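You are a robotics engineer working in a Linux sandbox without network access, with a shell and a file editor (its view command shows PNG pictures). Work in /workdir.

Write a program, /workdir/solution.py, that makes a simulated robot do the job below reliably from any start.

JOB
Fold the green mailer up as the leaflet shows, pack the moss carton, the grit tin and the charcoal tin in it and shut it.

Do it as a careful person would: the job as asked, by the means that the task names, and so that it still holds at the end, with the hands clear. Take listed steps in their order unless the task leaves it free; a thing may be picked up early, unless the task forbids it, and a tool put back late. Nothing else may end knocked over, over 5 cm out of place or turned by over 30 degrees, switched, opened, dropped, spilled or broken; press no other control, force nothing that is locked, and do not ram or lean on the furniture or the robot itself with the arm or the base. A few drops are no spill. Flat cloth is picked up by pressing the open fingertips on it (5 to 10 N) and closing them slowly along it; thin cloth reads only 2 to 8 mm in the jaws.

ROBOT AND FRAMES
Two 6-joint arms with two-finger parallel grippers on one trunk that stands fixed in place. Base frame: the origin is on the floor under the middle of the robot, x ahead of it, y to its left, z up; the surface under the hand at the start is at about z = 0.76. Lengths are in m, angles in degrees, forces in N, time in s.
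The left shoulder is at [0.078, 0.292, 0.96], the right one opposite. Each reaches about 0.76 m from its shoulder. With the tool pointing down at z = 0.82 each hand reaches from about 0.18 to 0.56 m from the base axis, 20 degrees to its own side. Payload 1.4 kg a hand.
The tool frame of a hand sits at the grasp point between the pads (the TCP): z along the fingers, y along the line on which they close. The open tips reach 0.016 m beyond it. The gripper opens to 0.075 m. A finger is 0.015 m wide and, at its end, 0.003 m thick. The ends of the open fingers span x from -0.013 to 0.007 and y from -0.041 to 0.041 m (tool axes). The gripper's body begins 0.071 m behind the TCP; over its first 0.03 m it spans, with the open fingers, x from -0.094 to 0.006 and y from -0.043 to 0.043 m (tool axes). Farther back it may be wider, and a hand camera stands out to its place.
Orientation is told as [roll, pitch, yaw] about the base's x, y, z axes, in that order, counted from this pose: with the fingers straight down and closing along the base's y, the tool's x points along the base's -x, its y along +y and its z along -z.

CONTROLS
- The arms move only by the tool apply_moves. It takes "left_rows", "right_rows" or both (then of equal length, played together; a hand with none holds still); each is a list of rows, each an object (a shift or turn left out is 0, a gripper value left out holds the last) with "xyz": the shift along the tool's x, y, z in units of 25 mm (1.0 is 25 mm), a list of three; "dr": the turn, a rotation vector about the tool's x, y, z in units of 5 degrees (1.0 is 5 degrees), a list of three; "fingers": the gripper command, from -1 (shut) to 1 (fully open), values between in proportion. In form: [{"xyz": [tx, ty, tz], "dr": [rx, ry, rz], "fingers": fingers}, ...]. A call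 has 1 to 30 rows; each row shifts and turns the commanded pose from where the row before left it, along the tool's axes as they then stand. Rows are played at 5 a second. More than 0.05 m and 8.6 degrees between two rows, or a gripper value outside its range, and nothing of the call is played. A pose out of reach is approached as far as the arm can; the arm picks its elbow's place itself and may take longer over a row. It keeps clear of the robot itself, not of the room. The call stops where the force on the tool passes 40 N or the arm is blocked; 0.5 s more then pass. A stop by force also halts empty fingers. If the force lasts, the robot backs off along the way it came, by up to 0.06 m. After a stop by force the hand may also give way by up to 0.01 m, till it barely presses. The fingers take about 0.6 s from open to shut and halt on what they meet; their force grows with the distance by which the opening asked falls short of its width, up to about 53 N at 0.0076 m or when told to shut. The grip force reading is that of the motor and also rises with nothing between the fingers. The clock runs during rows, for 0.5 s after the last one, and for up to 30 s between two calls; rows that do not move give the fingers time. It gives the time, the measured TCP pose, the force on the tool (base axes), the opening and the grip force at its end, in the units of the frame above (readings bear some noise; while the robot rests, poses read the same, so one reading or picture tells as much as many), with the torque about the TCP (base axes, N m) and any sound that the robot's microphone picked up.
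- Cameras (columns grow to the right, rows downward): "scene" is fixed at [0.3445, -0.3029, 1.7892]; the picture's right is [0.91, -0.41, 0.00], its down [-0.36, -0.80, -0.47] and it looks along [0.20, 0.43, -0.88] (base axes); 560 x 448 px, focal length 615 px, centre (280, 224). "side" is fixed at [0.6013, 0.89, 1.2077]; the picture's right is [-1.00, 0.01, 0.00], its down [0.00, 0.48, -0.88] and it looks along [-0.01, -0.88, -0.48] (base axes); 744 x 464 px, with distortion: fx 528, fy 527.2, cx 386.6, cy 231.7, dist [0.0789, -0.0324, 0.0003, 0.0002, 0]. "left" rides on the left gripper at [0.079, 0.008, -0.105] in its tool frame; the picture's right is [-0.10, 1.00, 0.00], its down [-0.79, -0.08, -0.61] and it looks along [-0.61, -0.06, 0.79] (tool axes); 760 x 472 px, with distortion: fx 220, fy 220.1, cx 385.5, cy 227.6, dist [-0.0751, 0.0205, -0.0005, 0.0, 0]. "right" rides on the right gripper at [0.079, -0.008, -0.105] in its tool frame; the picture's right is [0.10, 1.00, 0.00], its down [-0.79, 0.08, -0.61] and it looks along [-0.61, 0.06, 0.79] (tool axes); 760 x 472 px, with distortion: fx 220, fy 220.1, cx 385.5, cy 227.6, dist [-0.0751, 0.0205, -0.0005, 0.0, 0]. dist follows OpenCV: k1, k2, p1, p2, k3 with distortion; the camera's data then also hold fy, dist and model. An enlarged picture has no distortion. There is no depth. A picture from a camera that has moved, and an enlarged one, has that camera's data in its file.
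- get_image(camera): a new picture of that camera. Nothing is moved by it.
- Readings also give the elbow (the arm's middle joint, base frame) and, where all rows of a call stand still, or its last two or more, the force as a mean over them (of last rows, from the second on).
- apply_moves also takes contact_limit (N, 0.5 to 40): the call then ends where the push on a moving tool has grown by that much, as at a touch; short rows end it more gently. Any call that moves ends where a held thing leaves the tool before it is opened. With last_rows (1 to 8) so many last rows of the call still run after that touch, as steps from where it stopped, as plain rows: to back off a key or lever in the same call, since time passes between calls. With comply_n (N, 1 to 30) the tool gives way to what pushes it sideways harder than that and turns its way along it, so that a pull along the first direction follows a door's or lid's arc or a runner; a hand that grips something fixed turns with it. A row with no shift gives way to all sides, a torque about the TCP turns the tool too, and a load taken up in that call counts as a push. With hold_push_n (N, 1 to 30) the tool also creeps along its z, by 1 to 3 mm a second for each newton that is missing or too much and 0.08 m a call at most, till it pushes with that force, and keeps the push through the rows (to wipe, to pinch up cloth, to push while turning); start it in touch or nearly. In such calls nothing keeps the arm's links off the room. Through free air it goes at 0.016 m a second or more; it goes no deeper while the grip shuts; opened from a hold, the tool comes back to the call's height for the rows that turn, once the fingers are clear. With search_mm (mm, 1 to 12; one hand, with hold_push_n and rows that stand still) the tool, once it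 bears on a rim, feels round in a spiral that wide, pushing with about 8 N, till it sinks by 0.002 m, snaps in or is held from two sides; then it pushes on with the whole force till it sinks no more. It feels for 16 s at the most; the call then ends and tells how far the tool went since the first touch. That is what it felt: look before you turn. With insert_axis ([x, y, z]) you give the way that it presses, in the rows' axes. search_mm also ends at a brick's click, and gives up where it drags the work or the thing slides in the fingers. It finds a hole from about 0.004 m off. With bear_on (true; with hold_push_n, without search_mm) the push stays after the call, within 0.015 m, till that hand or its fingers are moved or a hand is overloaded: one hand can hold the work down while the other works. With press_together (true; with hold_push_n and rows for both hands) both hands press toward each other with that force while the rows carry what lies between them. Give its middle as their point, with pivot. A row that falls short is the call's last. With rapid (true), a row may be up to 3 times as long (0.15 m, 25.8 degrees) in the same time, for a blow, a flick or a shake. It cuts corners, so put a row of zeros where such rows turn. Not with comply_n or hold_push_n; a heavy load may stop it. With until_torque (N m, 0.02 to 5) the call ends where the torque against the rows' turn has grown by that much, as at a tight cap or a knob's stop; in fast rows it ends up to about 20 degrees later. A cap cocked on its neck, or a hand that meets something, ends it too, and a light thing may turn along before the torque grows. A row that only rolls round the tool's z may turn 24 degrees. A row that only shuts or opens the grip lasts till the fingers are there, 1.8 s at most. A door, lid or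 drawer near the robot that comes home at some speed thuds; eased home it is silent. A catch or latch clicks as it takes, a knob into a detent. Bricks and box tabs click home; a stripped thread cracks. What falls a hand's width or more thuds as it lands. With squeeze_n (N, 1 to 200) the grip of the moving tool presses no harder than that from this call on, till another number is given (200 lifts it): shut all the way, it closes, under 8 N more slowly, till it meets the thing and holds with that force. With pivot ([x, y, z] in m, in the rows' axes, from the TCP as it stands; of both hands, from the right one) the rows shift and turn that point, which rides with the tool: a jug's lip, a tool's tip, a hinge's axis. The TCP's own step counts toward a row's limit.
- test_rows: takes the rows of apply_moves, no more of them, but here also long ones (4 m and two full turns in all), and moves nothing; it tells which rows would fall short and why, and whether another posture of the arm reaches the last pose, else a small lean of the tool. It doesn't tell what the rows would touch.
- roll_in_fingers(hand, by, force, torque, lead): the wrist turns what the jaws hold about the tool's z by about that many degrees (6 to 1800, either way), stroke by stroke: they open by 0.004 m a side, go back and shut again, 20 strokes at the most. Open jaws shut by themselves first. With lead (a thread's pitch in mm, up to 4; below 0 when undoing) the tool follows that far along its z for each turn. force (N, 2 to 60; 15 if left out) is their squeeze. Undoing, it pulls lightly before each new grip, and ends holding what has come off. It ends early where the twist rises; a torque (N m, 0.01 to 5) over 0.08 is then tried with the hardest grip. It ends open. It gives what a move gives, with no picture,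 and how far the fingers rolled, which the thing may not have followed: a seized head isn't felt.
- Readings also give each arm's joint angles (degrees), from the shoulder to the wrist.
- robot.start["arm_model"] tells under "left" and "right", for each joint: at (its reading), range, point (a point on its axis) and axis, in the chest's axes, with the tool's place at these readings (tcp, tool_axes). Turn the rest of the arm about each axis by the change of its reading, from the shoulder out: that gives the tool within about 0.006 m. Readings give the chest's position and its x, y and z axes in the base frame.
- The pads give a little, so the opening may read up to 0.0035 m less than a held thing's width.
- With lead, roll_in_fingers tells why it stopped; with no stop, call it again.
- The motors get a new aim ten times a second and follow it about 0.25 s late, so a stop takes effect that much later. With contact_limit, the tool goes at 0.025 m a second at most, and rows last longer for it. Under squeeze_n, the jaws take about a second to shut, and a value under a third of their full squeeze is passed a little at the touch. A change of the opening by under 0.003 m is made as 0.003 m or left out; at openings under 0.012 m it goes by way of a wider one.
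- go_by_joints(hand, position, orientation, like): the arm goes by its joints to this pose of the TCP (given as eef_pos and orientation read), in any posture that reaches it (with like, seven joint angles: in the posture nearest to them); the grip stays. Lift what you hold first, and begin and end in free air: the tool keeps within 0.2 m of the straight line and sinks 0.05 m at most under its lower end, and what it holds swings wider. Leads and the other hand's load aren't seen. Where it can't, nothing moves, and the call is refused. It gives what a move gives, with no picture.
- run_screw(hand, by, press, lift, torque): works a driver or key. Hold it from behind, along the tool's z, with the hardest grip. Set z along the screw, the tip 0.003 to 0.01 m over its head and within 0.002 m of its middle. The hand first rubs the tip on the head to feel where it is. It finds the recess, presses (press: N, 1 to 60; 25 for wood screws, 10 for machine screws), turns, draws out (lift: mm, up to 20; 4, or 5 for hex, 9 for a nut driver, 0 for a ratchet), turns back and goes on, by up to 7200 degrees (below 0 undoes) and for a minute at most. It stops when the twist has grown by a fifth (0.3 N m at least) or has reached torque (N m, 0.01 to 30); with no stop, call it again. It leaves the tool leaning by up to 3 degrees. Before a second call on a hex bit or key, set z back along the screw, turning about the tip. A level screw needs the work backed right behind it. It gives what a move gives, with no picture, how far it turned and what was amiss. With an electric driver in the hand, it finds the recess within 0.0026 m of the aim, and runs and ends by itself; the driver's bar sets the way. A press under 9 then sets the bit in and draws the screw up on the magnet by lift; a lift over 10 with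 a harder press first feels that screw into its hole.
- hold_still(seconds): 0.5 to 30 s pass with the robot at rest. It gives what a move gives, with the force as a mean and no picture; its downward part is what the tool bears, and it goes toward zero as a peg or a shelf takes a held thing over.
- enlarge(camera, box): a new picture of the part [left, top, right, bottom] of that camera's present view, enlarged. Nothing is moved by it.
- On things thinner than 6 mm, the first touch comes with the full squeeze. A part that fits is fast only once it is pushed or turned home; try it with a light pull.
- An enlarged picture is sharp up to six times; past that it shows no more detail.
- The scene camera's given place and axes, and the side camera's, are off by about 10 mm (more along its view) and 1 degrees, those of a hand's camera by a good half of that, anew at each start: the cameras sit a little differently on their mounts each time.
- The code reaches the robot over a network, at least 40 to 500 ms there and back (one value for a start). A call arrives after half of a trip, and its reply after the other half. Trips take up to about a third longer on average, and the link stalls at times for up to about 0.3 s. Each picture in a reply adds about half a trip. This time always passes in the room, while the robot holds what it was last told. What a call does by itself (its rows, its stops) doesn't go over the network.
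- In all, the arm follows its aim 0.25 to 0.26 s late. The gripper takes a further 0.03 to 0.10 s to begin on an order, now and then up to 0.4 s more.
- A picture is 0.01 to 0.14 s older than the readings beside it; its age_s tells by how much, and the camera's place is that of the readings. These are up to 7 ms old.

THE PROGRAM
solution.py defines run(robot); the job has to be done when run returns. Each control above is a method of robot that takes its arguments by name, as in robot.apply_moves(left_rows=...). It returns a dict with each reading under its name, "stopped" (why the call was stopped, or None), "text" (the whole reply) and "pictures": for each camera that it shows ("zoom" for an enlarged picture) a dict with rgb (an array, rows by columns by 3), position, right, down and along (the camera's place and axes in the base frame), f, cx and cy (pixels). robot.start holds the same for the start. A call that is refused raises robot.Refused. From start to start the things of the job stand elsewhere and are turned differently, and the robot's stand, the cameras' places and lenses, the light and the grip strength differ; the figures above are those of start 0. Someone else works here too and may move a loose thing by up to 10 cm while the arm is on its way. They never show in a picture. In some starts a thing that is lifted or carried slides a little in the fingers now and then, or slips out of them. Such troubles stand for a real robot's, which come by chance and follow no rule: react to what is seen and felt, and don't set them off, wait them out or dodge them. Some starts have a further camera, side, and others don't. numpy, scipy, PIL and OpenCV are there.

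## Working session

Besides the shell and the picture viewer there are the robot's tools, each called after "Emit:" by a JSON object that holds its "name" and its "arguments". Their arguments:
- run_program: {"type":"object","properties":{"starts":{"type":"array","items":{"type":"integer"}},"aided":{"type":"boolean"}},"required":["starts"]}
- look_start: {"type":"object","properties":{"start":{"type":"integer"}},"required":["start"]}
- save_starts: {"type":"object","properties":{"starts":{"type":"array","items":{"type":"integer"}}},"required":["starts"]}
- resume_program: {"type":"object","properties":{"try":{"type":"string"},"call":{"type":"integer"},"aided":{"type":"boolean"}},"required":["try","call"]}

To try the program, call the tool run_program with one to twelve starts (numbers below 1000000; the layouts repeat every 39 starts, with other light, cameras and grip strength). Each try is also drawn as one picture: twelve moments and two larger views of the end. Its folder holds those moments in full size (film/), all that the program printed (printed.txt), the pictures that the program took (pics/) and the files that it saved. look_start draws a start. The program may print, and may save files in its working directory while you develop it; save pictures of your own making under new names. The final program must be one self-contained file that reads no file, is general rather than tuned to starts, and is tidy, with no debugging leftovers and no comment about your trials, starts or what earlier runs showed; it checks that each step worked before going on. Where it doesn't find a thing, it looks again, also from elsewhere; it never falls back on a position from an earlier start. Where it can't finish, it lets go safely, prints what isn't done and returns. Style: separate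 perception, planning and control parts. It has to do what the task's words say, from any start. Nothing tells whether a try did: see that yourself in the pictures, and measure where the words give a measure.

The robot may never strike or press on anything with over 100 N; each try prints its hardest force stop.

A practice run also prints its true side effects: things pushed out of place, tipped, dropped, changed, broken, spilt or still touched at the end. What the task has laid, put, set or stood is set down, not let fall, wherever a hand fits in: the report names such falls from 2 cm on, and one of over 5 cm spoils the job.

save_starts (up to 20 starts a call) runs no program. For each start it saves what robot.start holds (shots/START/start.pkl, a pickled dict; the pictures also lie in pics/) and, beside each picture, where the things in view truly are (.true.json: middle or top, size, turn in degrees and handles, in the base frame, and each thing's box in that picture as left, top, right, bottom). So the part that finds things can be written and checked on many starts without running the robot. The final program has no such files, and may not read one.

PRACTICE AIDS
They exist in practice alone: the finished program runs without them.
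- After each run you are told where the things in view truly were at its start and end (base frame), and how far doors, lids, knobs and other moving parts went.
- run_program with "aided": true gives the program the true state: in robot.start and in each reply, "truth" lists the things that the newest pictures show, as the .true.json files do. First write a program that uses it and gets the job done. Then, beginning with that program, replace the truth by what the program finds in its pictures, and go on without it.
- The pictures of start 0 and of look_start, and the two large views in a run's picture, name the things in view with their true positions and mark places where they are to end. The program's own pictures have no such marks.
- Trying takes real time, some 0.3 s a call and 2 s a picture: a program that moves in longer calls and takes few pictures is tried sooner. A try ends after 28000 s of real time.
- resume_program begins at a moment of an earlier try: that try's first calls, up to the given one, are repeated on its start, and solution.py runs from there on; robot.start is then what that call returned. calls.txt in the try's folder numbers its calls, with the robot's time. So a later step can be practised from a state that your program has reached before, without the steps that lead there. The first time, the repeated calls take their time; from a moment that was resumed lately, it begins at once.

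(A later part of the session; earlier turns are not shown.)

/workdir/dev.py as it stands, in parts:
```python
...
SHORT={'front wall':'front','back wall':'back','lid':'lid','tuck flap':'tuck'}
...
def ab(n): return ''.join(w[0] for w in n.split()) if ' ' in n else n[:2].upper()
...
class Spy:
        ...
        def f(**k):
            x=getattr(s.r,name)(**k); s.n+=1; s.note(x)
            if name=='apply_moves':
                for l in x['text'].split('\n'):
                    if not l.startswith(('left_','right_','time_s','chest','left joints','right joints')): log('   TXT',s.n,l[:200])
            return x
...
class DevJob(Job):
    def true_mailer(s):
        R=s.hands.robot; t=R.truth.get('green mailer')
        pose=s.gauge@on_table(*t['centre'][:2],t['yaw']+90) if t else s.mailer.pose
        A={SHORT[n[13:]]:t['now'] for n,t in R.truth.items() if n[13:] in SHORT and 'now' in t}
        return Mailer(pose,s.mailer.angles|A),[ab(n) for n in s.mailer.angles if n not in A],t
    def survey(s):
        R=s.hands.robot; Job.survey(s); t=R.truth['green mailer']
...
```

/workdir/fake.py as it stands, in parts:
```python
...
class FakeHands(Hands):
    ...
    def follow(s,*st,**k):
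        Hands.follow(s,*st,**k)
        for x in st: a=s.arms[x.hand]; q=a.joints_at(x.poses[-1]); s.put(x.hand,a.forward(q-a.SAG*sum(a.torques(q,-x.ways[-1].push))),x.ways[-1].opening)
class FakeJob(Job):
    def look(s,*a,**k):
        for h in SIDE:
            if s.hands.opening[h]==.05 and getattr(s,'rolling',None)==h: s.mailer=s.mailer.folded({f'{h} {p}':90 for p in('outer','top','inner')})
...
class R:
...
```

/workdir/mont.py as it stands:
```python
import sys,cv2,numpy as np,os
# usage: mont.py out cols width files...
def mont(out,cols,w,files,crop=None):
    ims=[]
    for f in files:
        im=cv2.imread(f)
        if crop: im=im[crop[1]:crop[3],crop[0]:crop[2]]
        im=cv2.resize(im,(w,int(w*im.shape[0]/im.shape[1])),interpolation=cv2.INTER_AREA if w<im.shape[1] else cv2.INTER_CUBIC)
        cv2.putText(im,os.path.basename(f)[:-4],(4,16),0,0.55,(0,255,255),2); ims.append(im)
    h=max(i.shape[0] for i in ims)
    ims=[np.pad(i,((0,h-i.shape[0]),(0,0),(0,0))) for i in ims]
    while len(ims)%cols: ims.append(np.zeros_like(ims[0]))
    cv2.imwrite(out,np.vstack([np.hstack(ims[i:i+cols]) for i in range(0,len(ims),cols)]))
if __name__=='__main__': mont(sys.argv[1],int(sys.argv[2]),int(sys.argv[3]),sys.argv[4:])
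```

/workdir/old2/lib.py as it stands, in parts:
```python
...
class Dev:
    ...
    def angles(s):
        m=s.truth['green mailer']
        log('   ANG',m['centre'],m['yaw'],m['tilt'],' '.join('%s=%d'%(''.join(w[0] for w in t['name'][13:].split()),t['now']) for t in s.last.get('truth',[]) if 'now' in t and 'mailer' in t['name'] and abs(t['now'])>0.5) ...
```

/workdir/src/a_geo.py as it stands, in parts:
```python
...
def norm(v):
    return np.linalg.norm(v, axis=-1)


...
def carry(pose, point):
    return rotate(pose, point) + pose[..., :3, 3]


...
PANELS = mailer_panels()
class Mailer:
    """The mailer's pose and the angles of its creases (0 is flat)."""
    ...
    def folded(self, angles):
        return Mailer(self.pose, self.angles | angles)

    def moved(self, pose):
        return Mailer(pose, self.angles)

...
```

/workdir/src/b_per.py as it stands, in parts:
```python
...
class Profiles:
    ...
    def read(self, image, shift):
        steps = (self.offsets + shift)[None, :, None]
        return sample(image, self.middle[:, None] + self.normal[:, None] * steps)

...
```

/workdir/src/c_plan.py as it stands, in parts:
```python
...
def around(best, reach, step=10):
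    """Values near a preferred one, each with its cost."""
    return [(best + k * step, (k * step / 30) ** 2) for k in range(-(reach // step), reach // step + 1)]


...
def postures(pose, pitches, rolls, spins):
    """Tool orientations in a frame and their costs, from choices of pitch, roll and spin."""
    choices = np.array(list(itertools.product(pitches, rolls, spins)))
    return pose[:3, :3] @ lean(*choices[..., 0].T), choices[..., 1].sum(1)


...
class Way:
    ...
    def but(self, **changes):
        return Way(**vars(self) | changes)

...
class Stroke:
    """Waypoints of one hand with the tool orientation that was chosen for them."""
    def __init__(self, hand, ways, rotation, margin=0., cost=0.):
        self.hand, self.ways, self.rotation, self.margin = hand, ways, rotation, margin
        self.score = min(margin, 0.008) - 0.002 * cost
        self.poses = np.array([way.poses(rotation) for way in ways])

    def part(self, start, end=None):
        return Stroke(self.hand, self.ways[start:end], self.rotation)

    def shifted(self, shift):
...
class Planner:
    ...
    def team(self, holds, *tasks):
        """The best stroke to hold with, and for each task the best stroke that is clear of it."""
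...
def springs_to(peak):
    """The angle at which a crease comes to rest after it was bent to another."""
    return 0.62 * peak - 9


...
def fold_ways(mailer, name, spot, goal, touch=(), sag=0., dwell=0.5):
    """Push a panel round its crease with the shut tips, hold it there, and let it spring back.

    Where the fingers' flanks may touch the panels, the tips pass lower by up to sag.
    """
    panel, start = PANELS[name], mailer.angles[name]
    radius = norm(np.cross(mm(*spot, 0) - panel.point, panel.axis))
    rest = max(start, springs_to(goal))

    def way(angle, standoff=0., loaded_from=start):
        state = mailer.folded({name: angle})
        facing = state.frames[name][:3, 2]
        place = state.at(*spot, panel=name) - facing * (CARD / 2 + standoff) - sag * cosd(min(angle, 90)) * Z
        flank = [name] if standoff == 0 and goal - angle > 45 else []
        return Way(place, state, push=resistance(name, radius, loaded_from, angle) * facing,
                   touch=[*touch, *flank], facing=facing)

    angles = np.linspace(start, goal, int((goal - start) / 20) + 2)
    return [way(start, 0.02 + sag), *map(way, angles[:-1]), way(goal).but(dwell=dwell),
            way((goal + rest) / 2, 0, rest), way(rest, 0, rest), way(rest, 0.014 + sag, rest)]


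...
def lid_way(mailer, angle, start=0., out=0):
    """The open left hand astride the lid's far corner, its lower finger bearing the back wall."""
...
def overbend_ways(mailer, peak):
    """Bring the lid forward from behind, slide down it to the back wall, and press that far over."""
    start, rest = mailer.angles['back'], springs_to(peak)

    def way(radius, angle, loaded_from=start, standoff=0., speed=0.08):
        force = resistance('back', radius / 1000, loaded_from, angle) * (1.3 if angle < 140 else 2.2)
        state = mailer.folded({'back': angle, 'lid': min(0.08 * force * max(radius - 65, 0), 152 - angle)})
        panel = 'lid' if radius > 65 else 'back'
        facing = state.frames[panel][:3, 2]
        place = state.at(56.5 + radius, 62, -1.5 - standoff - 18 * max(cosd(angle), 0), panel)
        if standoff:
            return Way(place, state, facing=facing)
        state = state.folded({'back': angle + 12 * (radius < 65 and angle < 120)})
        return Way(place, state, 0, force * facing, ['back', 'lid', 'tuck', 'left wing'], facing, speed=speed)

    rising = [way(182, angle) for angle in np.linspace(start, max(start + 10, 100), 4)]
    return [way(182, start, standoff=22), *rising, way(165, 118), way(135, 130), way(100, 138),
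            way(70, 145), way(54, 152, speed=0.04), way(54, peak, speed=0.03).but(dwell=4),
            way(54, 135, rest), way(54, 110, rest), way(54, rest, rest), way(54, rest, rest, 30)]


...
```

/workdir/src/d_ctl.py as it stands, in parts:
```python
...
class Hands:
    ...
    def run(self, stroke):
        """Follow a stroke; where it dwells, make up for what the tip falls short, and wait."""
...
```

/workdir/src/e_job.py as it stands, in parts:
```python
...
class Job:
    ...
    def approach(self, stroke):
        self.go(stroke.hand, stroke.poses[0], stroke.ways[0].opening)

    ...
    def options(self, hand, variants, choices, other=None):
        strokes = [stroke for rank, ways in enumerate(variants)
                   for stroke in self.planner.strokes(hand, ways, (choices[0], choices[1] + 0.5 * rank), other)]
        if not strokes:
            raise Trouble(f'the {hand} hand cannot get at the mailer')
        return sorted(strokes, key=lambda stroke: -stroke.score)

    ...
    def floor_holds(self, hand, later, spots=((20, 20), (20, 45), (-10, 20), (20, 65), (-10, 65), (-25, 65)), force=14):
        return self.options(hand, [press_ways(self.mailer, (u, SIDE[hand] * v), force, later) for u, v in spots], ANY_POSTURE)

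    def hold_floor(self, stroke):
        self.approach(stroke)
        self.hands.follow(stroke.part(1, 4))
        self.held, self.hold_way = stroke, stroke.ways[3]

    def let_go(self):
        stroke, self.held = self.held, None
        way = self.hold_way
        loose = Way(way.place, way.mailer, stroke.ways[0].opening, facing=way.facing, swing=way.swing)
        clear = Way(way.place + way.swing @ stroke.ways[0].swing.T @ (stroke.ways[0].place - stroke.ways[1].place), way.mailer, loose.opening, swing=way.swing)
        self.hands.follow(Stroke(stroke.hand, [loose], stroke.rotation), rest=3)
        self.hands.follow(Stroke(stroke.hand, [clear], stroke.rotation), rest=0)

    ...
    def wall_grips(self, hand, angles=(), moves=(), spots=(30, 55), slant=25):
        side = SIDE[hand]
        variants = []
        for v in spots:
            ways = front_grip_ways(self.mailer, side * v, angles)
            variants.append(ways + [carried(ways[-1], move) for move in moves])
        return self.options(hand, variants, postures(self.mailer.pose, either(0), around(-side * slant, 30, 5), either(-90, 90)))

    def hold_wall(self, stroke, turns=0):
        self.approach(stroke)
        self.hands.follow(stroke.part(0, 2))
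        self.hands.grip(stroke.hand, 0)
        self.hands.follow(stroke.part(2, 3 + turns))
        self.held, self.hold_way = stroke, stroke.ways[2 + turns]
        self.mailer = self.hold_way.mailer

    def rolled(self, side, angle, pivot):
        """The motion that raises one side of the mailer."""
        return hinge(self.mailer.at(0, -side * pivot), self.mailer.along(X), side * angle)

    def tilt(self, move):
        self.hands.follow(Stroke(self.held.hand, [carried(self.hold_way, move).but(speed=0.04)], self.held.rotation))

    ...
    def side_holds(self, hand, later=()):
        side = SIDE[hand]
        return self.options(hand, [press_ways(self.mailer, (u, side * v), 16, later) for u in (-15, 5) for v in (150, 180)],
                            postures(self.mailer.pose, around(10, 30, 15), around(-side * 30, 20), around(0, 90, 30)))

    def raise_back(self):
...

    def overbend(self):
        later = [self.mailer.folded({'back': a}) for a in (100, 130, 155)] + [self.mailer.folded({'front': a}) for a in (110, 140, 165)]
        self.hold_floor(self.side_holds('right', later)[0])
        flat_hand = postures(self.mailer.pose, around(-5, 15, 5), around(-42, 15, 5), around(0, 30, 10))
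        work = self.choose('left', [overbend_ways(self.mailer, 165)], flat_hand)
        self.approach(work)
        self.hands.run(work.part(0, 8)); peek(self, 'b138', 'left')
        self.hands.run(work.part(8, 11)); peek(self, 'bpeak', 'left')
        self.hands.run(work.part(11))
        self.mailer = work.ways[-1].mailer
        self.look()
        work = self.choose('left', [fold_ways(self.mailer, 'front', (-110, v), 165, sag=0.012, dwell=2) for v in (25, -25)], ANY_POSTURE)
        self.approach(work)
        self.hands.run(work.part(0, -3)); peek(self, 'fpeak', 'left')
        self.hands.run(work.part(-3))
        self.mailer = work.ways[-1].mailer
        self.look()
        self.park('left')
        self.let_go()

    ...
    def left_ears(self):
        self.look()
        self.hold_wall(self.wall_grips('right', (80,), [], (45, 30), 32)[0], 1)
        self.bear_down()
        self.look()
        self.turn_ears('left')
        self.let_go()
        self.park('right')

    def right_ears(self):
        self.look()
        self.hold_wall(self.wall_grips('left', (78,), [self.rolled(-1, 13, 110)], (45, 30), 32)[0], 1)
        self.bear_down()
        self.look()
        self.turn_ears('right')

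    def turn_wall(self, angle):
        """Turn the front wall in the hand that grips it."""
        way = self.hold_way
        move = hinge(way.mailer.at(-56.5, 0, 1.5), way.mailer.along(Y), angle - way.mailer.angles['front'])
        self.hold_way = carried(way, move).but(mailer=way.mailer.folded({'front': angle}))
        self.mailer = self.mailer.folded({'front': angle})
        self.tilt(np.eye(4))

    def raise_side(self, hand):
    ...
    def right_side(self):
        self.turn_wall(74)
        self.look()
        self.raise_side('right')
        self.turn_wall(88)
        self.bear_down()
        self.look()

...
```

```bash
cd /workdir; ./pr 032 | head -40; python3 mont.py /tmp/m.png 2 640 runs/036_start22/pics/115_zoom.png runs/036_start22/pics/116_left.png runs/036_start22/film/04_186s.png runs/036_start22/film/06_201s.png; grep -n "def raise_back" -A32 runs/032_start22/solution.py 2>/dev/null | head -60; ls runs/032_start22
```

```text
runs/032_start22
== raise_back 69 167s
 71 r [-60. -30. 37.] err [1.5 1.7 2.6] P [ 0.1 0.5 -1.6] op 32.5
 73 r [-56. -30. 37.] err [0.3 2.1 1.8] P [-0.1 -0.2 0.3] op 2.5
 75 r [-56. -30. 38.] err [1.5 2.8 1.9] P [ 0.4 0.5 -1.2] op 2.5
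 76 l [240. 48. -26.] err [-0. 0.6 3. ] P [-0.1 0. -0.2] op 50.0
 77 r [-56. -30. 37.] err [ 1.5 -2.1 1.3] P [-0.3 -0. 0.3] op 2.5
 78 r [-56. -30. 37.] err [ 0.1 -0.4 1.1] P [-0.4 -0.3 1.7] op 32.5
 79 r [-59. -30. 80.] err [ 1.2 -0.6 -4.1] P [-0.1 0.2 -0.4] op 32.5
82 186s LOOK [417. 80.] 10 tilt 3 FR=77 BA=2 ?lo,lt,li,rbe,ri
 84 r [ 20. -20. 3.] err [-0.5 0.6 2.6] P [ 0.7 0.3 -16.4] op 0.0
 85 l [ 76. 50. 184.] err [ 0.4 3.7 -5.4] P [-0.4 -1.2 0.4] op 50.0
86 b80 tip [ 76.3 53.7 178.5] P [-0.4 -1.2 0.4] op 50.0 g 1.4 box [ 2.8 -6.7] -1 FR=77 BA=81 LI=9
 87 l [185. 50. 133.] err [ 1.1 -0.4 2.4] P [-0.9 0.9 1.2] op 50.0
 88 r [ 20. -20. 3.] err [-0.6 0.9 0.2] P [ 1.2 0.6 -1.6] op 0.0
 89 r [ 20. -20. 23.] err [-1. -0.3 -4.3] P [-0.1 -0.1 0.6] op 0.0
92 205s LOOK [416. 79.] 10 tilt 0 FR=77 BA=48 LI=3 ?lfe,lt,li,ri,rw
 94 r [ -15. -145. 3.] err [ 2. -0.1 1. ] P [ -0.6 -0.6 -14.8] op 0.0
 95 l [-80. 50. 124.] err [3.2 0.3 4. ] P [ 0.1 -1.4 -1. ] op 50.0
 96 l [-80. 50. 124.] err [1.5 0.8 3.1] P [ 0.1 -1.5 -1.2] op 50.0
 98 l [100. 92. 180.] err [-1.2 -0.4 1.6] P [-0.2 0.5 0.8] op 50.0
101 243s LOOK [414. 79.] 11 tilt 0 FR=77 BA=78 ?BA,lfe,lo,lt,li
 103 r [ -15. -145. 3.] err [ 0. 1.5 -0.4] P [-0. -0.6 0.8] op 0.0
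 104 r [ -15. -145. 23.] err [-0.4 1.5 -2.2] P [-0. -0.8 1.1] op 0.0
== left_ears 104 250s
 106 r [-65. -45. 37.] err [0.9 3.4 3.7] P [ 0. -0.2 0.1] op 32.0
 108 r [-58. -45. 37.] err [0.8 3.4 3. ] P [-0. -0.3 0.4] op 2.5
 109 r [-58. -45. 37.] err [2.5 2.3 4.3] P [ -0.2 0.1 -13.2] op 2.5
112 263s LOOK [415. 80.] 11 tilt 0 FR=88 BA=74 ?TU,lbe,lt,li,lw
 114 l [-24. 72. 36.] err [-6.4 3.1 -1.1] P [-0.1 -0.7 1.5] op 0.0
 115 l [-24. 72. 36.] err [-5.6 2.5 -0.4] P [-0.2 -0.5 1.5] op 0.0
 117 l [-31. 121. 36.] err [-1. 0. -0.5] P [0.1 0.4 1.4] op 0.0
120 274s LOOK [415. 80.] 11 tilt 0 FR=88 BA=74 lfe=66 ?LI,TU,lw,ri,rw
 122 l [32. 72. 38.] err [ 9.9 19.2 -4.3] P [ 0.3 -8.5 -5.6] op 0.0
 123 l [32. 72. 38.] err [ 0.5 0. -1.2] P [ 0.3 -0.6 0.1] op 0.0
 125 l [ 39. 121. 36.] err [-0.5 -0.3 1.3] P [-0.2 0.6 1. ] op 0.0
128 286s LOOK [422. 72.] 7 tilt 0 FR=88 BA=66 lfe=66 lbe=54 ?LI,TU,rbe,ri,rw
 130 r [-58. -45. 37.] err [-2.8 -1.9 -5.4] P [-0.1 -0.2 1.7] op 32.5
 131 r [-62. -45. 80.] err [ 0.7 -1.5 -4. ] P [-0.1 0.3 -0. ] op 32.5
== right_ears 132 297s
1379:    def raise_back(self):
1380-        flat, roll = self.mailer, self.rolled(1, 11, 130)
1381-        lifted = flat.moved(roll @ flat.pose)
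1382-        slip = [lid_way(flat, 0, out=out).but(mailer=lifted) for out in (42, 0)]
1383-        first = [lid_way(flat, angle) for angle in (10, 24, 38, 52, 66, 80)] + [lid_way(flat, 50, 50)]
1384-        second = [lid_way(flat, angle, 45) for angle in (66, 82, 100, 118, 134)]
1385-        second[-1].dwell = 20
1386-        second += [lid_way(flat, angle, 76) for angle in (110, 88)] + [lid_way(flat, 78, 78, 42)]
1387-        works = self.options('left', [slip + first + second], postures(flat.pose, around(15, 30), around(-54, 12, 4), around(0, 30)))
1388-        hold, work = self.planner.team(self.floor_holds('right', [flat.folded({'back': 84})]), [Stroke('left', slip + first, w.rotation, w.margin, (0.008 - w.score) / 0.002) for w in works])
1389-        grip = self.planner.team(self.wall_grips('right', moves=[roll]), [work.part(0, 2)])[0]
1390-        self.hold_wall(grip)
1391-        self.approach(work)
1392-        self.tilt(roll)
1393-        self.hands.follow(work.part(0, 2))
1394-        self.tilt(np.eye(4))
1395-        self.let_go()
1396-        self.look()
1397-        self.mailer = flat
1398-        self.hold_floor(hold)
1399-        self.hands.run(work.part(2, -1)); peek(self, 'b80', 'left', work.ways[0].point)
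1400-        self.hands.run(work.part(-1))
1401-        self.mailer = work.ways[-1].mailer
1402-        self.let_go()
1403-        self.look()
1404-        shift = self.mailer.pose @ inverse(flat.pose)
1405-        self.hold_floor(self.side_holds('right', [self.mailer.folded({'back': a}) for a in (100, 135)])[0])
1406-        self.hands.run(Stroke('left', second, work.rotation).shifted(carry(shift, second[1].place) - second[1].place))
1407-        self.mailer = self.mailer.folded({'back': 78})
1408-        self.look()
1409-        self.park('left')
1410-        self.let_go()
1411-
calls.txt
ck_left_ears_132.pkl
ck_raise_back_104.pkl
film
film.png
log.txt
looks.pkl
pics
printed.txt
solution.py
```

View /tmp/m.png

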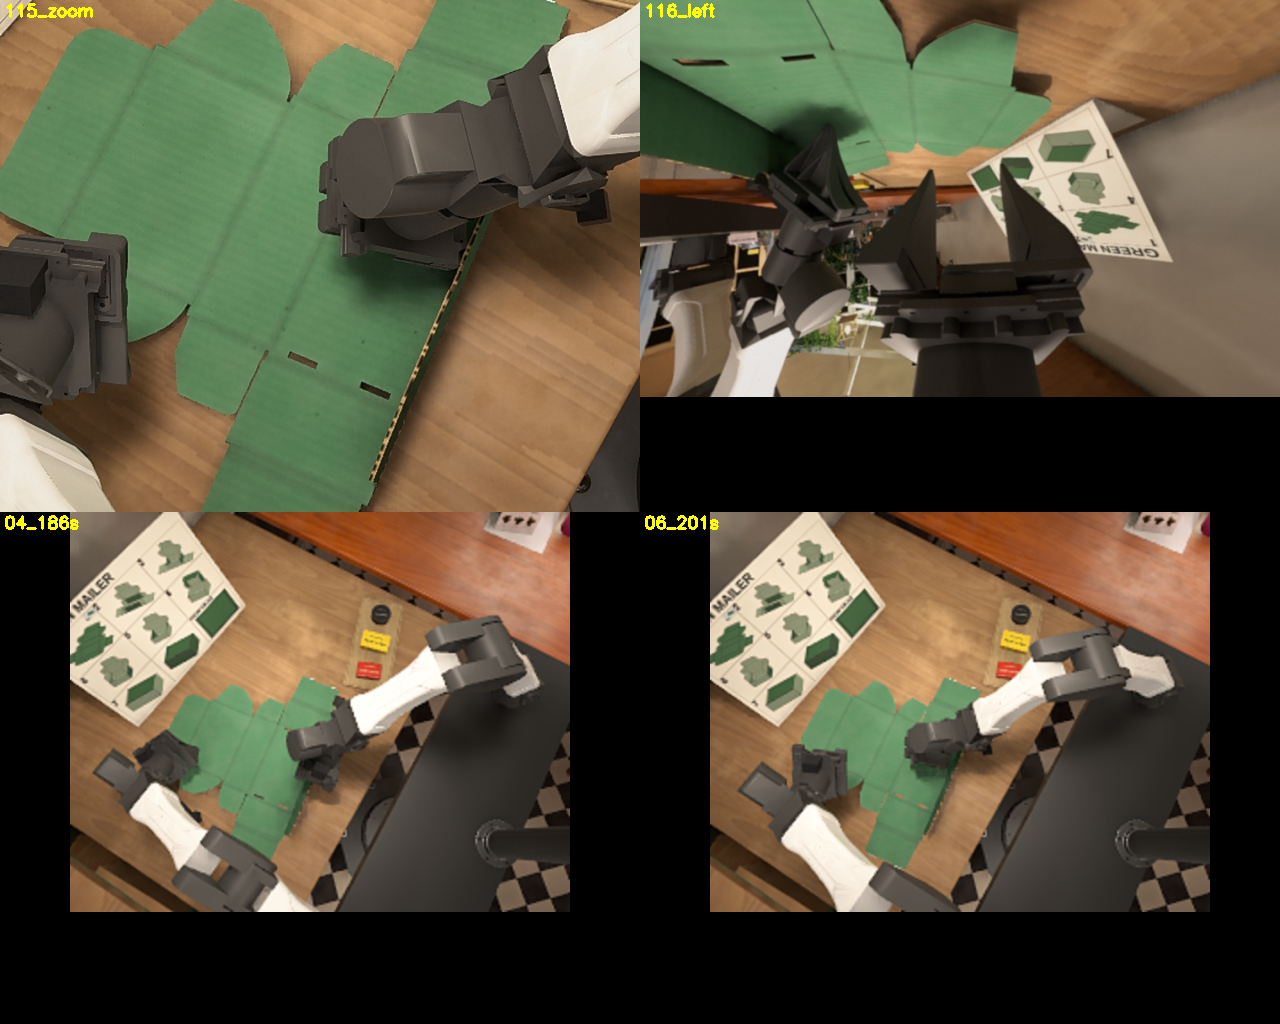

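```bash
cd /workdir; export OMP_NUM_THREADS=1; python3 - <<'E'
s=open('src/e_job.py').read()
a=s.index("    def raise_back(self):"); b=s.index("    def overbend(self):")
s=s[:a]+'''    def raise_back(self):
        flat, roll = self.mailer, self.rolled(1, 11, 130)
        lifted = flat.moved(roll @ flat.pose)

        def lift(mailer):
            return ([lid_way(mailer, angle, out=-8) for angle in (10, 24, 38, 52, 66, 82)]
                    + [lid_way(mailer, 46, 46, out) for out in (0, 45)])

        slip = [lid_way(flat, 0, out=out).but(mailer=lifted) for out in (42, -4)]
        works = self.options('left', [slip + lift(flat)], postures(flat.pose, around(15, 30), around(-54, 12, 4), around(0, 30)))
        hold, work = self.planner.team(self.floor_holds('right', [flat.folded({'back': 84})]), works)
        grip = self.planner.team(self.wall_grips('right', moves=[roll]), [work.part(0, 2)])[0]
        self.hold_wall(grip)
        self.approach(work)
        self.tilt(roll)
        self.hands.follow(work.part(0, 2))
        self.tilt(np.eye(4))
        self.let_go()
        self.mailer = flat
        self.hold_floor(hold)
        self.look()
        work = Stroke('left', lift(flat.moved(self.mailer.pose)), work.rotation)
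        self.hands.run(work)
        self.mailer = work.ways[-1].mailer
        self.look()
        self.let_go()

'''+s[b:]
open('src/e_job.py','w').write(s)
E
time python3 fake.py 22 -v | sed -n 8,20p;  ./mk left_over 030_start22 set_out
```

```text
set_out
     r [-67. -30.  36.] [0, 25, 90] m 18.3
raise_back
     r [-63. -30.  37.] [0, 25, 90] m 18.3
     l [240.  46.   9.] [15, -58, -20] m 1.3
         best [22, -68, -12]: 1:leaf=1 0:left wing/f=3 1:left wing=3 1:table=6 0:table=6 2:left wing/f=7
     r [ 20. -45.   8.] [40, 5, -14] m 9.9
overbend
     r [ -15. -150.    8.] [10, 30, 0] m 4.9
     l [193.  62. 123.] [10, -52, -10] m 3.9
     l [-67.  25.  52.] [13, 8, -103] m 1.0
         best [13, 8, -103]: 6:front/f=1 4:front/f=1 7:front/f=1 5:front/f=1 6:lid=5 6:tuck=7
left_ears
runs/030_start22/ck_set_out_69.pkl
real	0m30.643s
user	0m30.089s
sys	0m0.347s
```

Emit:
{"name": "resume_program", "arguments": {"try": "030_start22", "call": 69, "aided": true}}

```text
start 22: the program ran to its end; ended at 214 s after 27 calls; force stops 0; side effects: refill right side is still touched; picture: runs/037_start22/film.png
truly, at the start (base frame, m): green mailer middle [0.377, 0.072, 0.721], turned -94.0 degrees; moss carton middle [0.384, -0.323, 0.736], turned 15.0 degrees; green mailer inside top [0.381, 0.072, 0.723], turned -94.0 degrees; grit tin middle [0.359, -0.245, 0.735], turned 23.0 degrees; charcoal tin middle [0.409, -0.401, 0.736], turned 22.0 degrees; green mailer right front ear middle [0.281, -0.036, 0.721], turned to -0.0 degrees (shut 90.0, open 0.0); green mailer front wall middle [0.288, 0.079, 0.721], turned to 0.0 degrees (shut 90.0, open 0.0); goods tray middle [0.384, -0.323, 0.725], turned 18.0 degrees; green mailer right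 outer wall middle [0.368, -0.054, 0.721], turned to -0.0 degrees (shut 90.0, open 0.0); green mailer right wall top middle [0.365, -0.089, 0.721], turned to 0.0 degrees (shut 90.0, open 0.0); green mailer right inner wall middle [0.362, -0.124, 0.721], turned to 0.0 degrees (shut 90.0, open 0.0); green mailer right back ear middle [0.456, -0.049, 0.721], turned to 0.0 degrees (shut 90.0, open 0.0); green mailer left front ear middle [0.298, 0.193, 0.721], turned to -0.0 degrees (shut 90.0, open 0.0); green mailer back wall middle [0.466, 0.065, 0.721], turned to -0.0 degrees (shut 90.0, open 0.0); green mailer left outer wall middle [0.386, 0.198, 0.721], turned to -0.0 degrees (shut 90.0, open 0.0); green mailer left wall top middle [0.389, 0.234, 0.721], turned to 0.0 degrees (shut 90.0, open 0.0)
truly, at the end (base frame, m): green mailer middle [0.412, 0.075, 0.722], turned -80.0 degrees; moss carton middle [0.384, -0.323, 0.736], turned 15.0 degrees; green mailer inside top [0.416, 0.076, 0.723], turned -80.0 degrees; grit tin middle [0.359, -0.245, 0.735], turned 23.0 degrees; green mailer right wall top middle [0.44, -0.084, 0.721], turned to 1.1 degrees (shut 90.0, open 0.0); green mailer right outer wall middle [0.433, -0.049, 0.721], turned to -0.1 degrees (shut 90.0, open 0.0); green mailer right inner wall middle [0.446, -0.119, 0.723], turned to 1.2 degrees (shut 90.0, open 0.0); green mailer right front ear middle [0.369, -0.049, 0.752], turned to -0.0 degrees (shut 90.0, open 0.0); green mailer left lid wing middle [0.551, 0.207, 0.783], turned to 0.1 degrees (shut 90.0, open 0.0); green mailer right back ear middle [0.513, -0.024, 0.738], turned to 1.3 degrees (shut 90.0, open 0.0); green mailer tuck flap middle [0.639, 0.115, 0.826], turned to 1.4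 degrees (shut 90.0, open 0.0); green mailer lid middle [0.569, 0.103, 0.783], turned to 0.5 degrees (shut 90.0, open 0.0); green mailer left back ear middle [0.474, 0.203, 0.737], turned to 0.1 degrees (shut 90.0, open 0.0); green mailer front wall middle [0.349, 0.064, 0.753], turned to 76.9 degrees (shut 90.0, open 0.0); green mailer back wall middle [0.495, 0.09, 0.738], turned to 30.4 degrees (shut 90.0, open 0.0); green mailer right lid wing middle [0.587, -0.002, 0.783], turned to 1.2 degrees (shut 90.0, open 0.0)
truly, parts that move: green mailer right front ear turns from 90 (shut) to 0 (open) degrees: -0 at the start, -0 to 0.1 on the way, -0 at the end; green mailer front wall turns from 90 (shut) to 0 (open) degrees: 0 at the start, 0 to 82.9 on the way, 76.9 at the end; green mailer right outer wall turns from 90 (shut) to 0 (open) degrees: -0 at the start, -0.1 to 2.5 on the way, -0.1 at the end; green mailer right wall top turns from 90 (shut) to 0 (open) degrees: 0 at the start, 0 to 5.4 on the way, 1.1 at the end; green mailer right inner wall turns from 90 (shut) to 0 (open) degrees: 0 at the start, 0 to 2 on the way, 1.2 at the end; green mailer right back ear turns from 90 (shut) to 0 (open) degrees: 0 at the start, 0 to 1.3 on the way, 1.3 at the end; green mailer left front ear turns from 90 (shut) to 0 (open) degrees: -0 at the start, -0 to -0 on the way, 0 at the end; green mailer back wall turns from 90 (shut) to 0 (open) degrees: -0 at the start, -0.2 to 41.4 on the way, 30.4 at the end
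```

```bash
cd /workdir; ./pr
```

```text
runs/037_start22
== raise_back 69 167s
 71 r [-60. -30. 37.] err [1.9 1.6 2.7] P [ 1. 0.9 -3.5] op 32.5
 73 r [-63. -30. 37.] err [3.8 2.1 2.5] P [ 0.3 0.3 -1.9] op 2.5
 75 r [-63. -30. 37.] err [4.1 2.1 2.7] P [-0.6 0.3 0.8] op 2.5
 76 l [240. 44. -25.] err [0.3 0.5 3.2] P [ 0.6 -0.5 0. ] op 50.0
 77 r [-63. -30. 37.] err [2.6 0.1 2.9] P [-0.9 -0.5 1.6] op 2.5
 78 r [-63. -30. 37.] err [ 2.2 -0.1 1.7] P [-0.1 0.1 -0.4] op 32.5
 79 r [-66. -30. 80.] err [ 0.8 -1.4 -4. ] P [-0.3 -0.1 0.7] op 32.5
 81 r [ 20. -45. 3.] err [0.2 1. 2.2] P [ 0.4 0.1 -15.9] op 0.0
84 194s LOOK [418. 82.] 10 tilt 0 FR=77 BA=5 LI=4 ?lfe,lo,lt,li,rw
 86 l [195. 95. 123.] err [-0. -1.1 0.3] P [-0.6 0.8 0.8] op 50.0
89 203s LOOK [418. 82.] 10 tilt 0 FR=77 BA=30 ?lfe,lo,lt,li,rw
 90 r [ 20. -45. 3.] err [-0.7 1.3 0.2] P [ 0.8 0.3 -1.1] op 0.0
 91 r [ 20. -45. 23.] err [-2. 2.3 -4.4] P [ 0.2 -0.2 0.5] op 0.0
== overbend 91 207s
 93 r [ -15. -150. 3.] err [ 1.2 -0.4 0.9] P [ -0.6 -0.3 -15.1] op 0.0
FAILED Trouble('the left hand cannot get at the mailer') ['overbend', 'choose', 'options']
96 213s LOOK [419. 82.] 10 tilt 0 FR=77 BA=30 ?lfe,lo,lt,li,rw
```

```bash
cd /workdir; export OMP_NUM_THREADS=1; python3 - <<'E'
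s=open('src/e_job.py').read()
a=s.index("    def raise_back(self):"); b=s.index("        flat_hand = ")
s=s[:a]+'''    def raise_back(self):
        flat, roll = self.mailer, self.rolled(1, 11, 130)
        lifted = flat.moved(roll @ flat.pose)

        def lift(mailer):
            return [lid_way(mailer, angle, out=-4) for angle in (10, 24, 38, 52, 66, 80)] + [lid_way(mailer, 50, 50)]

        def swing(mailer):
            return ([lid_way(mailer, angle, 40) for angle in (66, 82, 100, 118, 134)]
                    + [lid_way(mailer, angle, 70) for angle in (110, 88)] + [lid_way(mailer, 68, 68, out) for out in (0, 42)])

        slip = [lid_way(flat, 0, out=out).but(mailer=lifted) for out in (42, -4)]
        works = self.options('left', [slip + lift(flat) + swing(flat)], postures(flat.pose, around(15, 30), around(-54, 12, 4), around(0, 30)))
        hold, work = self.planner.team(self.floor_holds('right', [flat.folded({'back': 84})]), [work.part(0, 9) for work in works])
        grip = self.planner.team(self.wall_grips('right', moves=[roll]), [work.part(0, 2)])[0]
        self.hold_wall(grip)
        self.approach(work)
        self.tilt(roll)
        self.hands.follow(work.part(0, 2))
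        self.tilt(np.eye(4))
        self.let_go()
        self.mailer = flat
        self.hold_floor(hold)
        self.look()
        flat = flat.moved(self.mailer.pose)
        self.hands.run(Stroke('left', lift(flat), work.rotation))
        self.mailer = flat.folded({'back': 50})
        self.let_go()
        self.look()
        later = [flat.folded({'back': a}) for a in (100, 130, 155)] + [flat.folded({'front': a}) for a in (110, 140, 165)]
        self.hold_floor(self.side_holds('right', later)[0])
        self.hands.run(Stroke('left', swing(flat.moved(self.mailer.pose)), work.rotation))
        self.mailer = self.mailer.folded({'back': 68})
        self.look()

    def overbend(self):
'''+s[b:]
open('src/e_job.py','w').write(s)
s=open('src/c_plan.py').read()
s=s.replace("""        return Stroke(self.hand, self.ways[start:end], self.rotation)
""","""        return Stroke(self.hand, self.ways[start:end], self.rotation, self.margin, self.cost)
""").replace("""        self.hand, self.ways, self.rotation, self.margin = hand, ways, rotation, margin
""","""        self.hand, self.ways, self.rotation, self.margin, self.cost = hand, ways, rotation, margin, cost
""")
open('src/c_plan.py','w').write(s)
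E
time python3 fake.py 22 -v | sed -n 10,24p;  ./mk left_over 030_start22 set_out -q
```

```text
raise_back
     r [-63. -30.  37.] [0, 25, 90] m 18.3
     l [240.  46.   9.] [15, -58, -20] m 1.3
         best [22, -68, -12]: 1:leaf=1 0:left wing/f=3 1:left wing=3 1:table=6 0:table=6 0:leaf=7
     r [ 20. -20.   8.] [40, 5, -14] m 9.9
     r [ -15. -150.    8.] [10, 30, 0] m 4.9
overbend
     l [132.  62. 167.] [-5, -52, 10] m 7.9
     l [-67.  25.  52.] [13, 8, -103] m 1.0
         best [13, 8, -103]: 6:front/f=1 4:front/f=1 7:front/f=1 5:front/f=1 6:lid=5 6:tuck=7
left_ears
     r [-54. -45.  37.] [0, 32, 90] m 10.6
     l [-62. 128.  26.] [15, -26, 65] m 1.6
         best [15, -26, 65]: 10:left front ear/f=2 9:left front ear/f=2 8:left front ear/f=2 7:left front ear/f=2 0:beam=5 9:front/f=6
     l [ 57. 128.  25.] [33, -44, 65] m 1.5
runs/030_start22/ck_set_out_69.pkl
real	0m32.915s
user	0m32.074s
sys	0m0.341s
```

Emit:
{"name": "resume_program", "arguments": {"try": "030_start22", "call": 69, "aided": true}}

```text
start 22: the program ran to its end; ended at 294 s after 79 calls; force stops 0; side effects: refill front is still touched; picture: runs/038_start22/film.png
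truly, at the start (base frame, m): green mailer middle [0.377, 0.072, 0.721], turned -94.0 degrees; moss carton middle [0.384, -0.323, 0.736], turned 15.0 degrees; green mailer inside top [0.381, 0.072, 0.723], turned -94.0 degrees; grit tin middle [0.359, -0.245, 0.735], turned 23.0 degrees; charcoal tin middle [0.409, -0.401, 0.736], turned 22.0 degrees; green mailer right front ear middle [0.281, -0.036, 0.721], turned to -0.0 degrees (shut 90.0, open 0.0); green mailer front wall middle [0.288, 0.079, 0.721], turned to 0.0 degrees (shut 90.0, open 0.0); goods tray middle [0.384, -0.323, 0.725], turned 18.0 degrees; green mailer right outer wall middle [0.368, -0.054, 0.721], turned to -0.0 degrees (shut 90.0, open 0.0); green mailer right wall top middle [0.365, -0.089, 0.721], turned to 0.0 degrees (shut 90.0, open 0.0); green mailer right inner wall middle [0.362, -0.124, 0.721], turned to 0.0 degrees (shut 90.0, open 0.0); green mailer right back ear middle [0.456, -0.049, 0.721], turned to 0.0 degrees (shut 90.0, open 0.0); green mailer left front ear middle [0.298, 0.193, 0.721], turned to -0.0 degrees (shut 90.0, open 0.0); green mailer back wall middle [0.466, 0.065, 0.721], turned to -0.0 degrees (shut 90.0, open 0.0); green mailer left outer wall middle [0.386, 0.198, 0.721], turned to -0.0 degrees (shut 90.0, open 0.0); green mailer left wall top middle [0.389, 0.234, 0.721], turned to 0.0 degrees (shut 90.0, open 0.0)
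truly, at the end (base frame, m): green mailer middle [0.413, 0.065, 0.722], turned -85.0 degrees; moss carton middle [0.384, -0.323, 0.736], turned 15.0 degrees; green mailer inside top [0.417, 0.065, 0.723], turned -85.0 degrees; grit tin middle [0.359, -0.245, 0.735], turned 23.0 degrees; charcoal tin middle [0.409, -0.401, 0.736], turned 22.0 degrees; green mailer left front ear middle [0.367, 0.157, 0.757], turned to 77.8 degrees (shut 90.0, open 0.0); green mailer left outer wall middle [0.403, 0.19, 0.722], turned to 0.0 degrees (shut 90.0, open 0.0); green mailer front wall middle [0.35, 0.06, 0.753], turned to 78.5 degrees (shut 90.0, open 0.0); green mailer right front ear middle [0.356, -0.055, 0.751], turned to -8.8 degrees (shut 90.0, open 0.0); green mailer left wall top middle [0.4, 0.226, 0.722], turned to 0.1 degrees (shut 90.0, open 0.0); green mailer left inner wall middle [0.397, 0.261, 0.722], turned to 0.1 degrees (shut 90.0, open 0.0); green mailer right outer wall middle [0.423, -0.061, 0.722], turned to 0.2 degrees (shut 90.0, open 0.0); green mailer left back ear middle [0.483, 0.186, 0.742], turned to 0.1 degrees (shut 90.0, open 0.0); green mailer right wall top middle [0.426, -0.097, 0.722], turned to 1.1 degrees (shut 90.0, open 0.0); green mailer back wall middle [0.494, 0.071, 0.743], turned to 41.8 degrees (shut 90.0, open 0.0); green mailer right back ear middle [0.502, -0.044, 0.742], turned to -1.3 degrees (shut 90.0, open 0.0)
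truly, parts that move: green mailer right front ear turns from 90 (shut) to 0 (open) degrees: -0 at the start, -24.9 to -0 on the way, -8.8 at the end; green mailer front wall turns from 90 (shut) to 0 (open) degrees: 0 at the start, 0 to 147.5 on the way, 78.5 at the end; green mailer right outer wall turns from 90 (shut) to 0 (open) degrees: -0 at the start, -0.1 to 2.4 on the way, 0.2 at the end; green mailer right wall top turns from 90 (shut) to 0 (open) degrees: 0 at the start, 0 to 5.1 on the way, 1.1 at the end; green mailer right inner wall turns from 90 (shut) to 0 (open) degrees: 0 at the start, 0 to 2.2 on the way, 0.9 at the end; green mailer right back ear turns from 90 (shut) to 0 (open) degrees: 0 at the start, -1.4 to 1.3 on the way, -1.3 at the end; green mailer left front ear turns from 90 (shut) to 0 (open) degrees: -0 at the start, -24.9 to 144.2 on the way, 77.8 at the end; green mailer back wall turns from 90 (shut) to 0 (open) degrees: -0 at the start, -0.2 to 53.9 on the way, 41.8 at the end
```

```bash
cd /workdir; ./pr
```

```text
runs/038_start22
== raise_back 69 167s
84 194s LOOK [418. 78.] 8 tilt 0 FR=77 BA=6 LI=4 ?lfe,lt,li,ri,rw
90 205s LOOK [414. 72.] 5 tilt 4 FR=76 BA=41 LI=3 ?lt,li,rt,ri,rw
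98 221s LOOK [413. 71.] 5 tilt 0 FR=76 BA=68 rt=2 ?BA,lfe,lo,lt,li
== overbend 98 221s
102 b138 tip [-22.6 62.9 69.7] P [ 0.1 -0. -0.5] op 0.0 g 40.7 box [0. 0.] 0 FR=76 BA=54
108 bpeak tip [ 6.7 62.8 21.7] P [-0.5 0.2 -0.1] op 0.0 g 40.9 box [0. 0.] 0 FR=76 BA=54
113 244s LOOK [413. 71.] 5 tilt 0 FR=76 BA=39 lw=-2 rt=2 ?FR,TU,lfe,li,rw
120 fpeak tip [-16.3 25.1 30.1] P [ 3.8 -1.1 -10.7] op 0.0 g 40.7 box [ 1. -0.1] 0 FR=148 BA=40 lfe=-25
124 261s LOOK [414. 71.] 5 tilt 0 FR=86 BA=40 lfe=-9 lw=-2 rfe=-9 rt=2 ?LI,TU,lbe,li,lw
== left_ears 127 268s
130 268s LOOK [414. 71.] 5 tilt 0 FR=86 BA=40 lfe=-9 lw=-2 rfe=-9 ?TU,lbe,lo,lt,li,lw
138 281s LOOK [419. 72.] 5 tilt 0 FR=79 BA=42 lfe=-9 lw=-2 rfe=-9 ?TU,lbe,lt,li,lw
145 293s LOOK [420. 72.] 5 tilt 0 FR=78 BA=42 lfe=78 lw=-2 rfe=-9 ?LI,TU,lw,ri,rw
FAILED Trouble('the left hand cannot get at the mailer') ['left_ears', 'turn_ears', 'choose', 'options']
148 293s LOOK [420. 72.] 5 tilt 0 FR=78 BA=42 lfe=78 lw=-2 rfe=-9 ?LI,TU,lw,ri,rw
```

```bash
cd /workdir; export OMP_NUM_THREADS=1; python3 - <<'E'
s=open('src/e_job.py').read()
s=s.replace("""for angle in (10, 24, 38, 52, 66, 80)] + [lid_way(mailer, 50, 50)]""","""for angle in (10, 24, 38, 52, 66, 82)] + [lid_way(mailer, 28, 28, -4)]""")
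s=s.replace("""            return ([lid_way(mailer, angle, 40) for angle in (66, 82, 100, 118, 134)]
                    + [lid_way(mailer, angle, 70) for angle in (110, 88)] + [lid_way(mailer, 68, 68, out) for out in (0, 42)])
""","""            return ([lid_way(mailer, angle, 30) for angle in (30, 48, 66, 82, 100, 118)] + [lid_way(mailer, 134, 30).but(dwell=1)]
                    + [lid_way(mailer, angle, 60) for angle in (110, 88)] + [lid_way(mailer, 60, 60, out) for out in (0, 42)])
""")
s=s.replace("flat.folded({'back': 50})","flat.folded({'back': 30})").replace("self.mailer.folded({'back': 68})","self.mailer.folded({'back': 60})")
s=s.replace("165, sag=0.012, dwell=2)","162, sag=0.012, dwell=12)").replace("overbend_ways(self.mailer, 165)","overbend_ways(self.mailer, 162)")
s=s.replace("self.wall_grips('right', (80,), []","self.wall_grips('right', (84,), []").replace("self.wall_grips('left', (78,), [self","self.wall_grips('left', (84,), [self")
s=s.replace("""        self.turn_wall(74)
        self.look()
        self.raise_side('right')
        self.turn_wall(88)""","""        self.raise_side('right')
        self.turn_wall(89)""")
open('src/e_job.py','w').write(s)
s=open('src/c_plan.py').read()
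s=s.replace("start, rest = mailer.angles['back'], springs_to(peak)","start, rest = mailer.angles['back'], 84")
s=s.replace("but(dwell=4)","but(dwell=12)").replace("    rest = max(start, springs_to(goal))","    rest = max(start, springs_to(min(goal, 150)))")
open('src/c_plan.py','w').write(s)
s=open('dev.py').read()
s=s.replace("""        return Mailer(pose,s.mailer.angles|A),[ab(n) for n in s.mailer.angles if n not in A],t
""","""        m=Mailer(pose,s.mailer.angles|A); C={SHORT[n[13:]]:x['centre'] for n,x in R.truth.items() if n[13:] in SHORT}
        def kids(n): return [k for k in PANELS if PANELS[k].parent==n]
        for n in [n for n in m.angles if n not in A]:
            K=[k for k in kids(n)+sum(map(kids,kids(n)),[]) if k in A and (PANELS[k].parent in A or PANELS[k].parent==n or PANELS[k].parent=='lid')]
            if K and n in('front','back','left outer','right outer'):
                def e(a): f=m.folded({n:a}); return sum(norm(carry(f.frames[k],(PANELS[k].outline.min(0)+PANELS[k].outline.max(0))/2)-carry(s.gauge,C[k]))**2 for k in K)
                A[n]=float(min(range(-5,160),key=e)); m=m.folded({n:A[n]})
        return m,[ab(n) for n in s.mailer.angles if n not in A],t
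""")
open('dev.py','w').write(s)
E
time python3 fake.py 22 ;  ./mk left_over 030_start22 set_out -q
```

```text
22 [410. -55.] 411s survey 99/0s lay_out 21/1s raise_front 4/3s set_out 18/0s raise_back 1/3s overbend 1/20s left_ears -0/2s right_ears -0/2s right_side 7/1s right_over 6/0s left_side 7/1s left_over 6/0s
runs/030_start22/ck_set_out_69.pkl
real	0m33.886s
user	0m32.189s
sys	0m0.388s
```

Emit:
{"name": "resume_program", "arguments": {"try": "030_start22", "call": 69, "aided": true}}

```text
start 22: the program ran to its end; ended at 364 s after 110 calls; force stops 0; side effects: refill front is still touched; picture: runs/039_start22/film.png
truly, at the start (base frame, m): green mailer middle [0.377, 0.072, 0.721], turned -94.0 degrees; moss carton middle [0.384, -0.323, 0.736], turned 15.0 degrees; green mailer inside top [0.381, 0.072, 0.723], turned -94.0 degrees; grit tin middle [0.359, -0.245, 0.735], turned 23.0 degrees; charcoal tin middle [0.409, -0.401, 0.736], turned 22.0 degrees; green mailer right front ear middle [0.281, -0.036, 0.721], turned to -0.0 degrees (shut 90.0, open 0.0); green mailer front wall middle [0.288, 0.079, 0.721], turned to 0.0 degrees (shut 90.0, open 0.0); goods tray middle [0.384, -0.323, 0.725], turned 18.0 degrees; green mailer right outer wall middle [0.368, -0.054, 0.721], turned to -0.0 degrees (shut 90.0, open 0.0); green mailer right wall top middle [0.365, -0.089, 0.721], turned to 0.0 degrees (shut 90.0, open 0.0); green mailer right inner wall middle [0.362, -0.124, 0.721], turned to 0.0 degrees (shut 90.0, open 0.0); green mailer right back ear middle [0.456, -0.049, 0.721], turned to 0.0 degrees (shut 90.0, open 0.0); green mailer left front ear middle [0.298, 0.193, 0.721], turned to -0.0 degrees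 (shut 90.0, open 0.0); green mailer back wall middle [0.466, 0.065, 0.721], turned to -0.0 degrees (shut 90.0, open 0.0); green mailer left outer wall middle [0.386, 0.198, 0.721], turned to -0.0 degrees (shut 90.0, open 0.0); green mailer left wall top middle [0.389, 0.234, 0.721], turned to 0.0 degrees (shut 90.0, open 0.0)
truly, at the end (base frame, m): green mailer middle [0.422, 0.054, 0.722], turned -95.0 degrees; moss carton middle [0.384, -0.323, 0.736], turned 15.0 degrees; green mailer inside top [0.426, 0.053, 0.723], turned -95.0 degrees; grit tin middle [0.359, -0.245, 0.735], turned 23.0 degrees; charcoal tin middle [0.409, -0.401, 0.736], turned 22.0 degrees; green mailer right front ear middle [0.377, -0.039, 0.755], turned to 75.7 degrees (shut 90.0, open 0.0); green mailer right outer wall middle [0.41, -0.072, 0.722], turned to 0.0 degrees (shut 90.0, open 0.0); green mailer left front ear middle [0.395, 0.152, 0.755], turned to 77.0 degrees (shut 90.0, open 0.0); green mailer front wall middle [0.362, 0.059, 0.753], turned to 83.3 degrees (shut 90.0, open 0.0); green mailer right wall top middle [0.407, -0.107, 0.722], turned to 0.8 degrees (shut 90.0, open 0.0); green mailer right inner wall middle [0.404, -0.143, 0.723], turned to 0.8 degrees (shut 90.0, open 0.0); green mailer left outer wall middle [0.433, 0.179, 0.722], turned to 0.1 degrees (shut 90.0, open 0.0); green mailer right back ear middle [0.487, -0.068, 0.746], turned to -1.2 degrees (shut 90.0, open 0.0); green mailer left wall top middle [0.436, 0.215, 0.722], turned to -0.0 degrees (shut 90.0, open 0.0); green mailer back wall middle [0.498, 0.047, 0.747], turned to 51.4 degrees (shut 90.0, open 0.0); green mailer left back ear middle [0.508, 0.161, 0.746], turned to -1.3 degrees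 (shut 90.0, open 0.0)
truly, parts that move: green mailer right front ear turns from 90 (shut) to 0 (open) degrees: -0 at the start, -25.6 to 140.1 on the way, 75.7 at the end; green mailer front wall turns from 90 (shut) to 0 (open) degrees: 0 at the start, 0 to 147.4 on the way, 83.3 at the end; green mailer right outer wall turns from 90 (shut) to 0 (open) degrees: -0 at the start, -0.1 to 2.4 on the way, 0 at the end; green mailer right wall top turns from 90 (shut) to 0 (open) degrees: 0 at the start, 0 to 5 on the way, 0.8 at the end; green mailer right inner wall turns from 90 (shut) to 0 (open) degrees: 0 at the start, 0 to 2.3 on the way, 0.8 at the end; green mailer right back ear turns from 90 (shut) to 0 (open) degrees: 0 at the start, -1.4 to 1.3 on the way, -1.2 at the end; green mailer left front ear turns from 90 (shut) to 0 (open) degrees: -0 at the start, -25.6 to 142.9 on the way, 77 at the end; green mailer back wall turns from 90 (shut) to 0 (open) degrees: -0 at the start, -0.2 to 56.3 on the way, 51.4 at the end
```

```bash
cd /workdir; ./pr
```

```text
runs/039_start22
== raise_back 69 167s
84 194s LOOK [419. 79.] 8 tilt 0 FR=77 BA=6 LI=4 ?lt,li,rt,ri,rw
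91 206s LOOK [425. 76.] 3 tilt 0 FR=77 BA=29 ?lt,li,rt,ri,rw
100 227s LOOK [428. 75.] 2 tilt 0 FR=76 BA=71 rt=2 ?lfe,lo,lt,li
== overbend 100 227s
104 b138 tip [-21.5 63.8 70.9] P [ 0.2 -1. -0.9] op 0.0 g 40.7 box [0. 0.] 0 FR=76 BA=56
110 bpeak tip [ 5.4 61.6 20.5] P [ 0.7 -1.4 -1.1] op 0.0 g 41.0 box [ 1. -0.] 0 FR=76 BA=54 lbe=-7
114 258s LOOK [438. 72.] -2 tilt 0 FR=78 BA=41 lw=-4 rt=2 ?TU,lfe,li,rw
121 fpeak tip [-15.8 25.1 30.9] P [ 3.8 -0. -9.5] op 0.0 g 40.3 box [1. 0.] -0 FR=147 BA=52 lfe=-26
125 285s LOOK [439. 72.] -2 tilt 0 FR=88 BA=52 lfe=-11 lw=-4 rfe=-11 rt=2 ?LI,TU,lbe,li,lw
== left_ears 128 292s
131 292s LOOK [439. 73.] -2 tilt 0 FR=88 BA=52 lfe=-11 lw=-4 rfe=-11 ?TU,lbe,lo,lt,li,lw
139 305s LOOK [441. 73.] -2 tilt 0 FR=83 BA=54 lfe=-11 lw=-4 rfe=-11 ?TU,lbe,lt,li,lw
146 316s LOOK [441. 73.] -2 tilt 0 FR=83 BA=54 lfe=77 lw=-4 rfe=-11 ?LI,TU,lw,ri,rw
154 327s LOOK [445. 70.] -4 tilt 0 FR=83 BA=46 lfe=77 rfe=-11 ?LI,TU,rbe,ri,rw
== right_ears 158 339s
161 339s LOOK [428. 62.] -5 tilt 0 FR=80 BA=51 lfe=77 rfe=-11 ?LI,TU,rbe,rw
169 351s LOOK [429. 61.] -5 tilt 0 FR=83 BA=51 lfe=77 rfe=-11 ?TU,rbe,rt,ri,rw
176 363s LOOK [429. 61.] -5 tilt 0 FR=83 BA=51 lfe=77 rfe=76 ?LI,TU,li,lw,rw
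FAILED Trouble('the right hand cannot get at the mailer') ['right_ears', 'turn_ears', 'choose', 'options']
179 363s LOOK [429. 61.] -5 tilt 0 FR=83 BA=51 lfe=77 rfe=76 ?LI,TU,li,lw,rw
```

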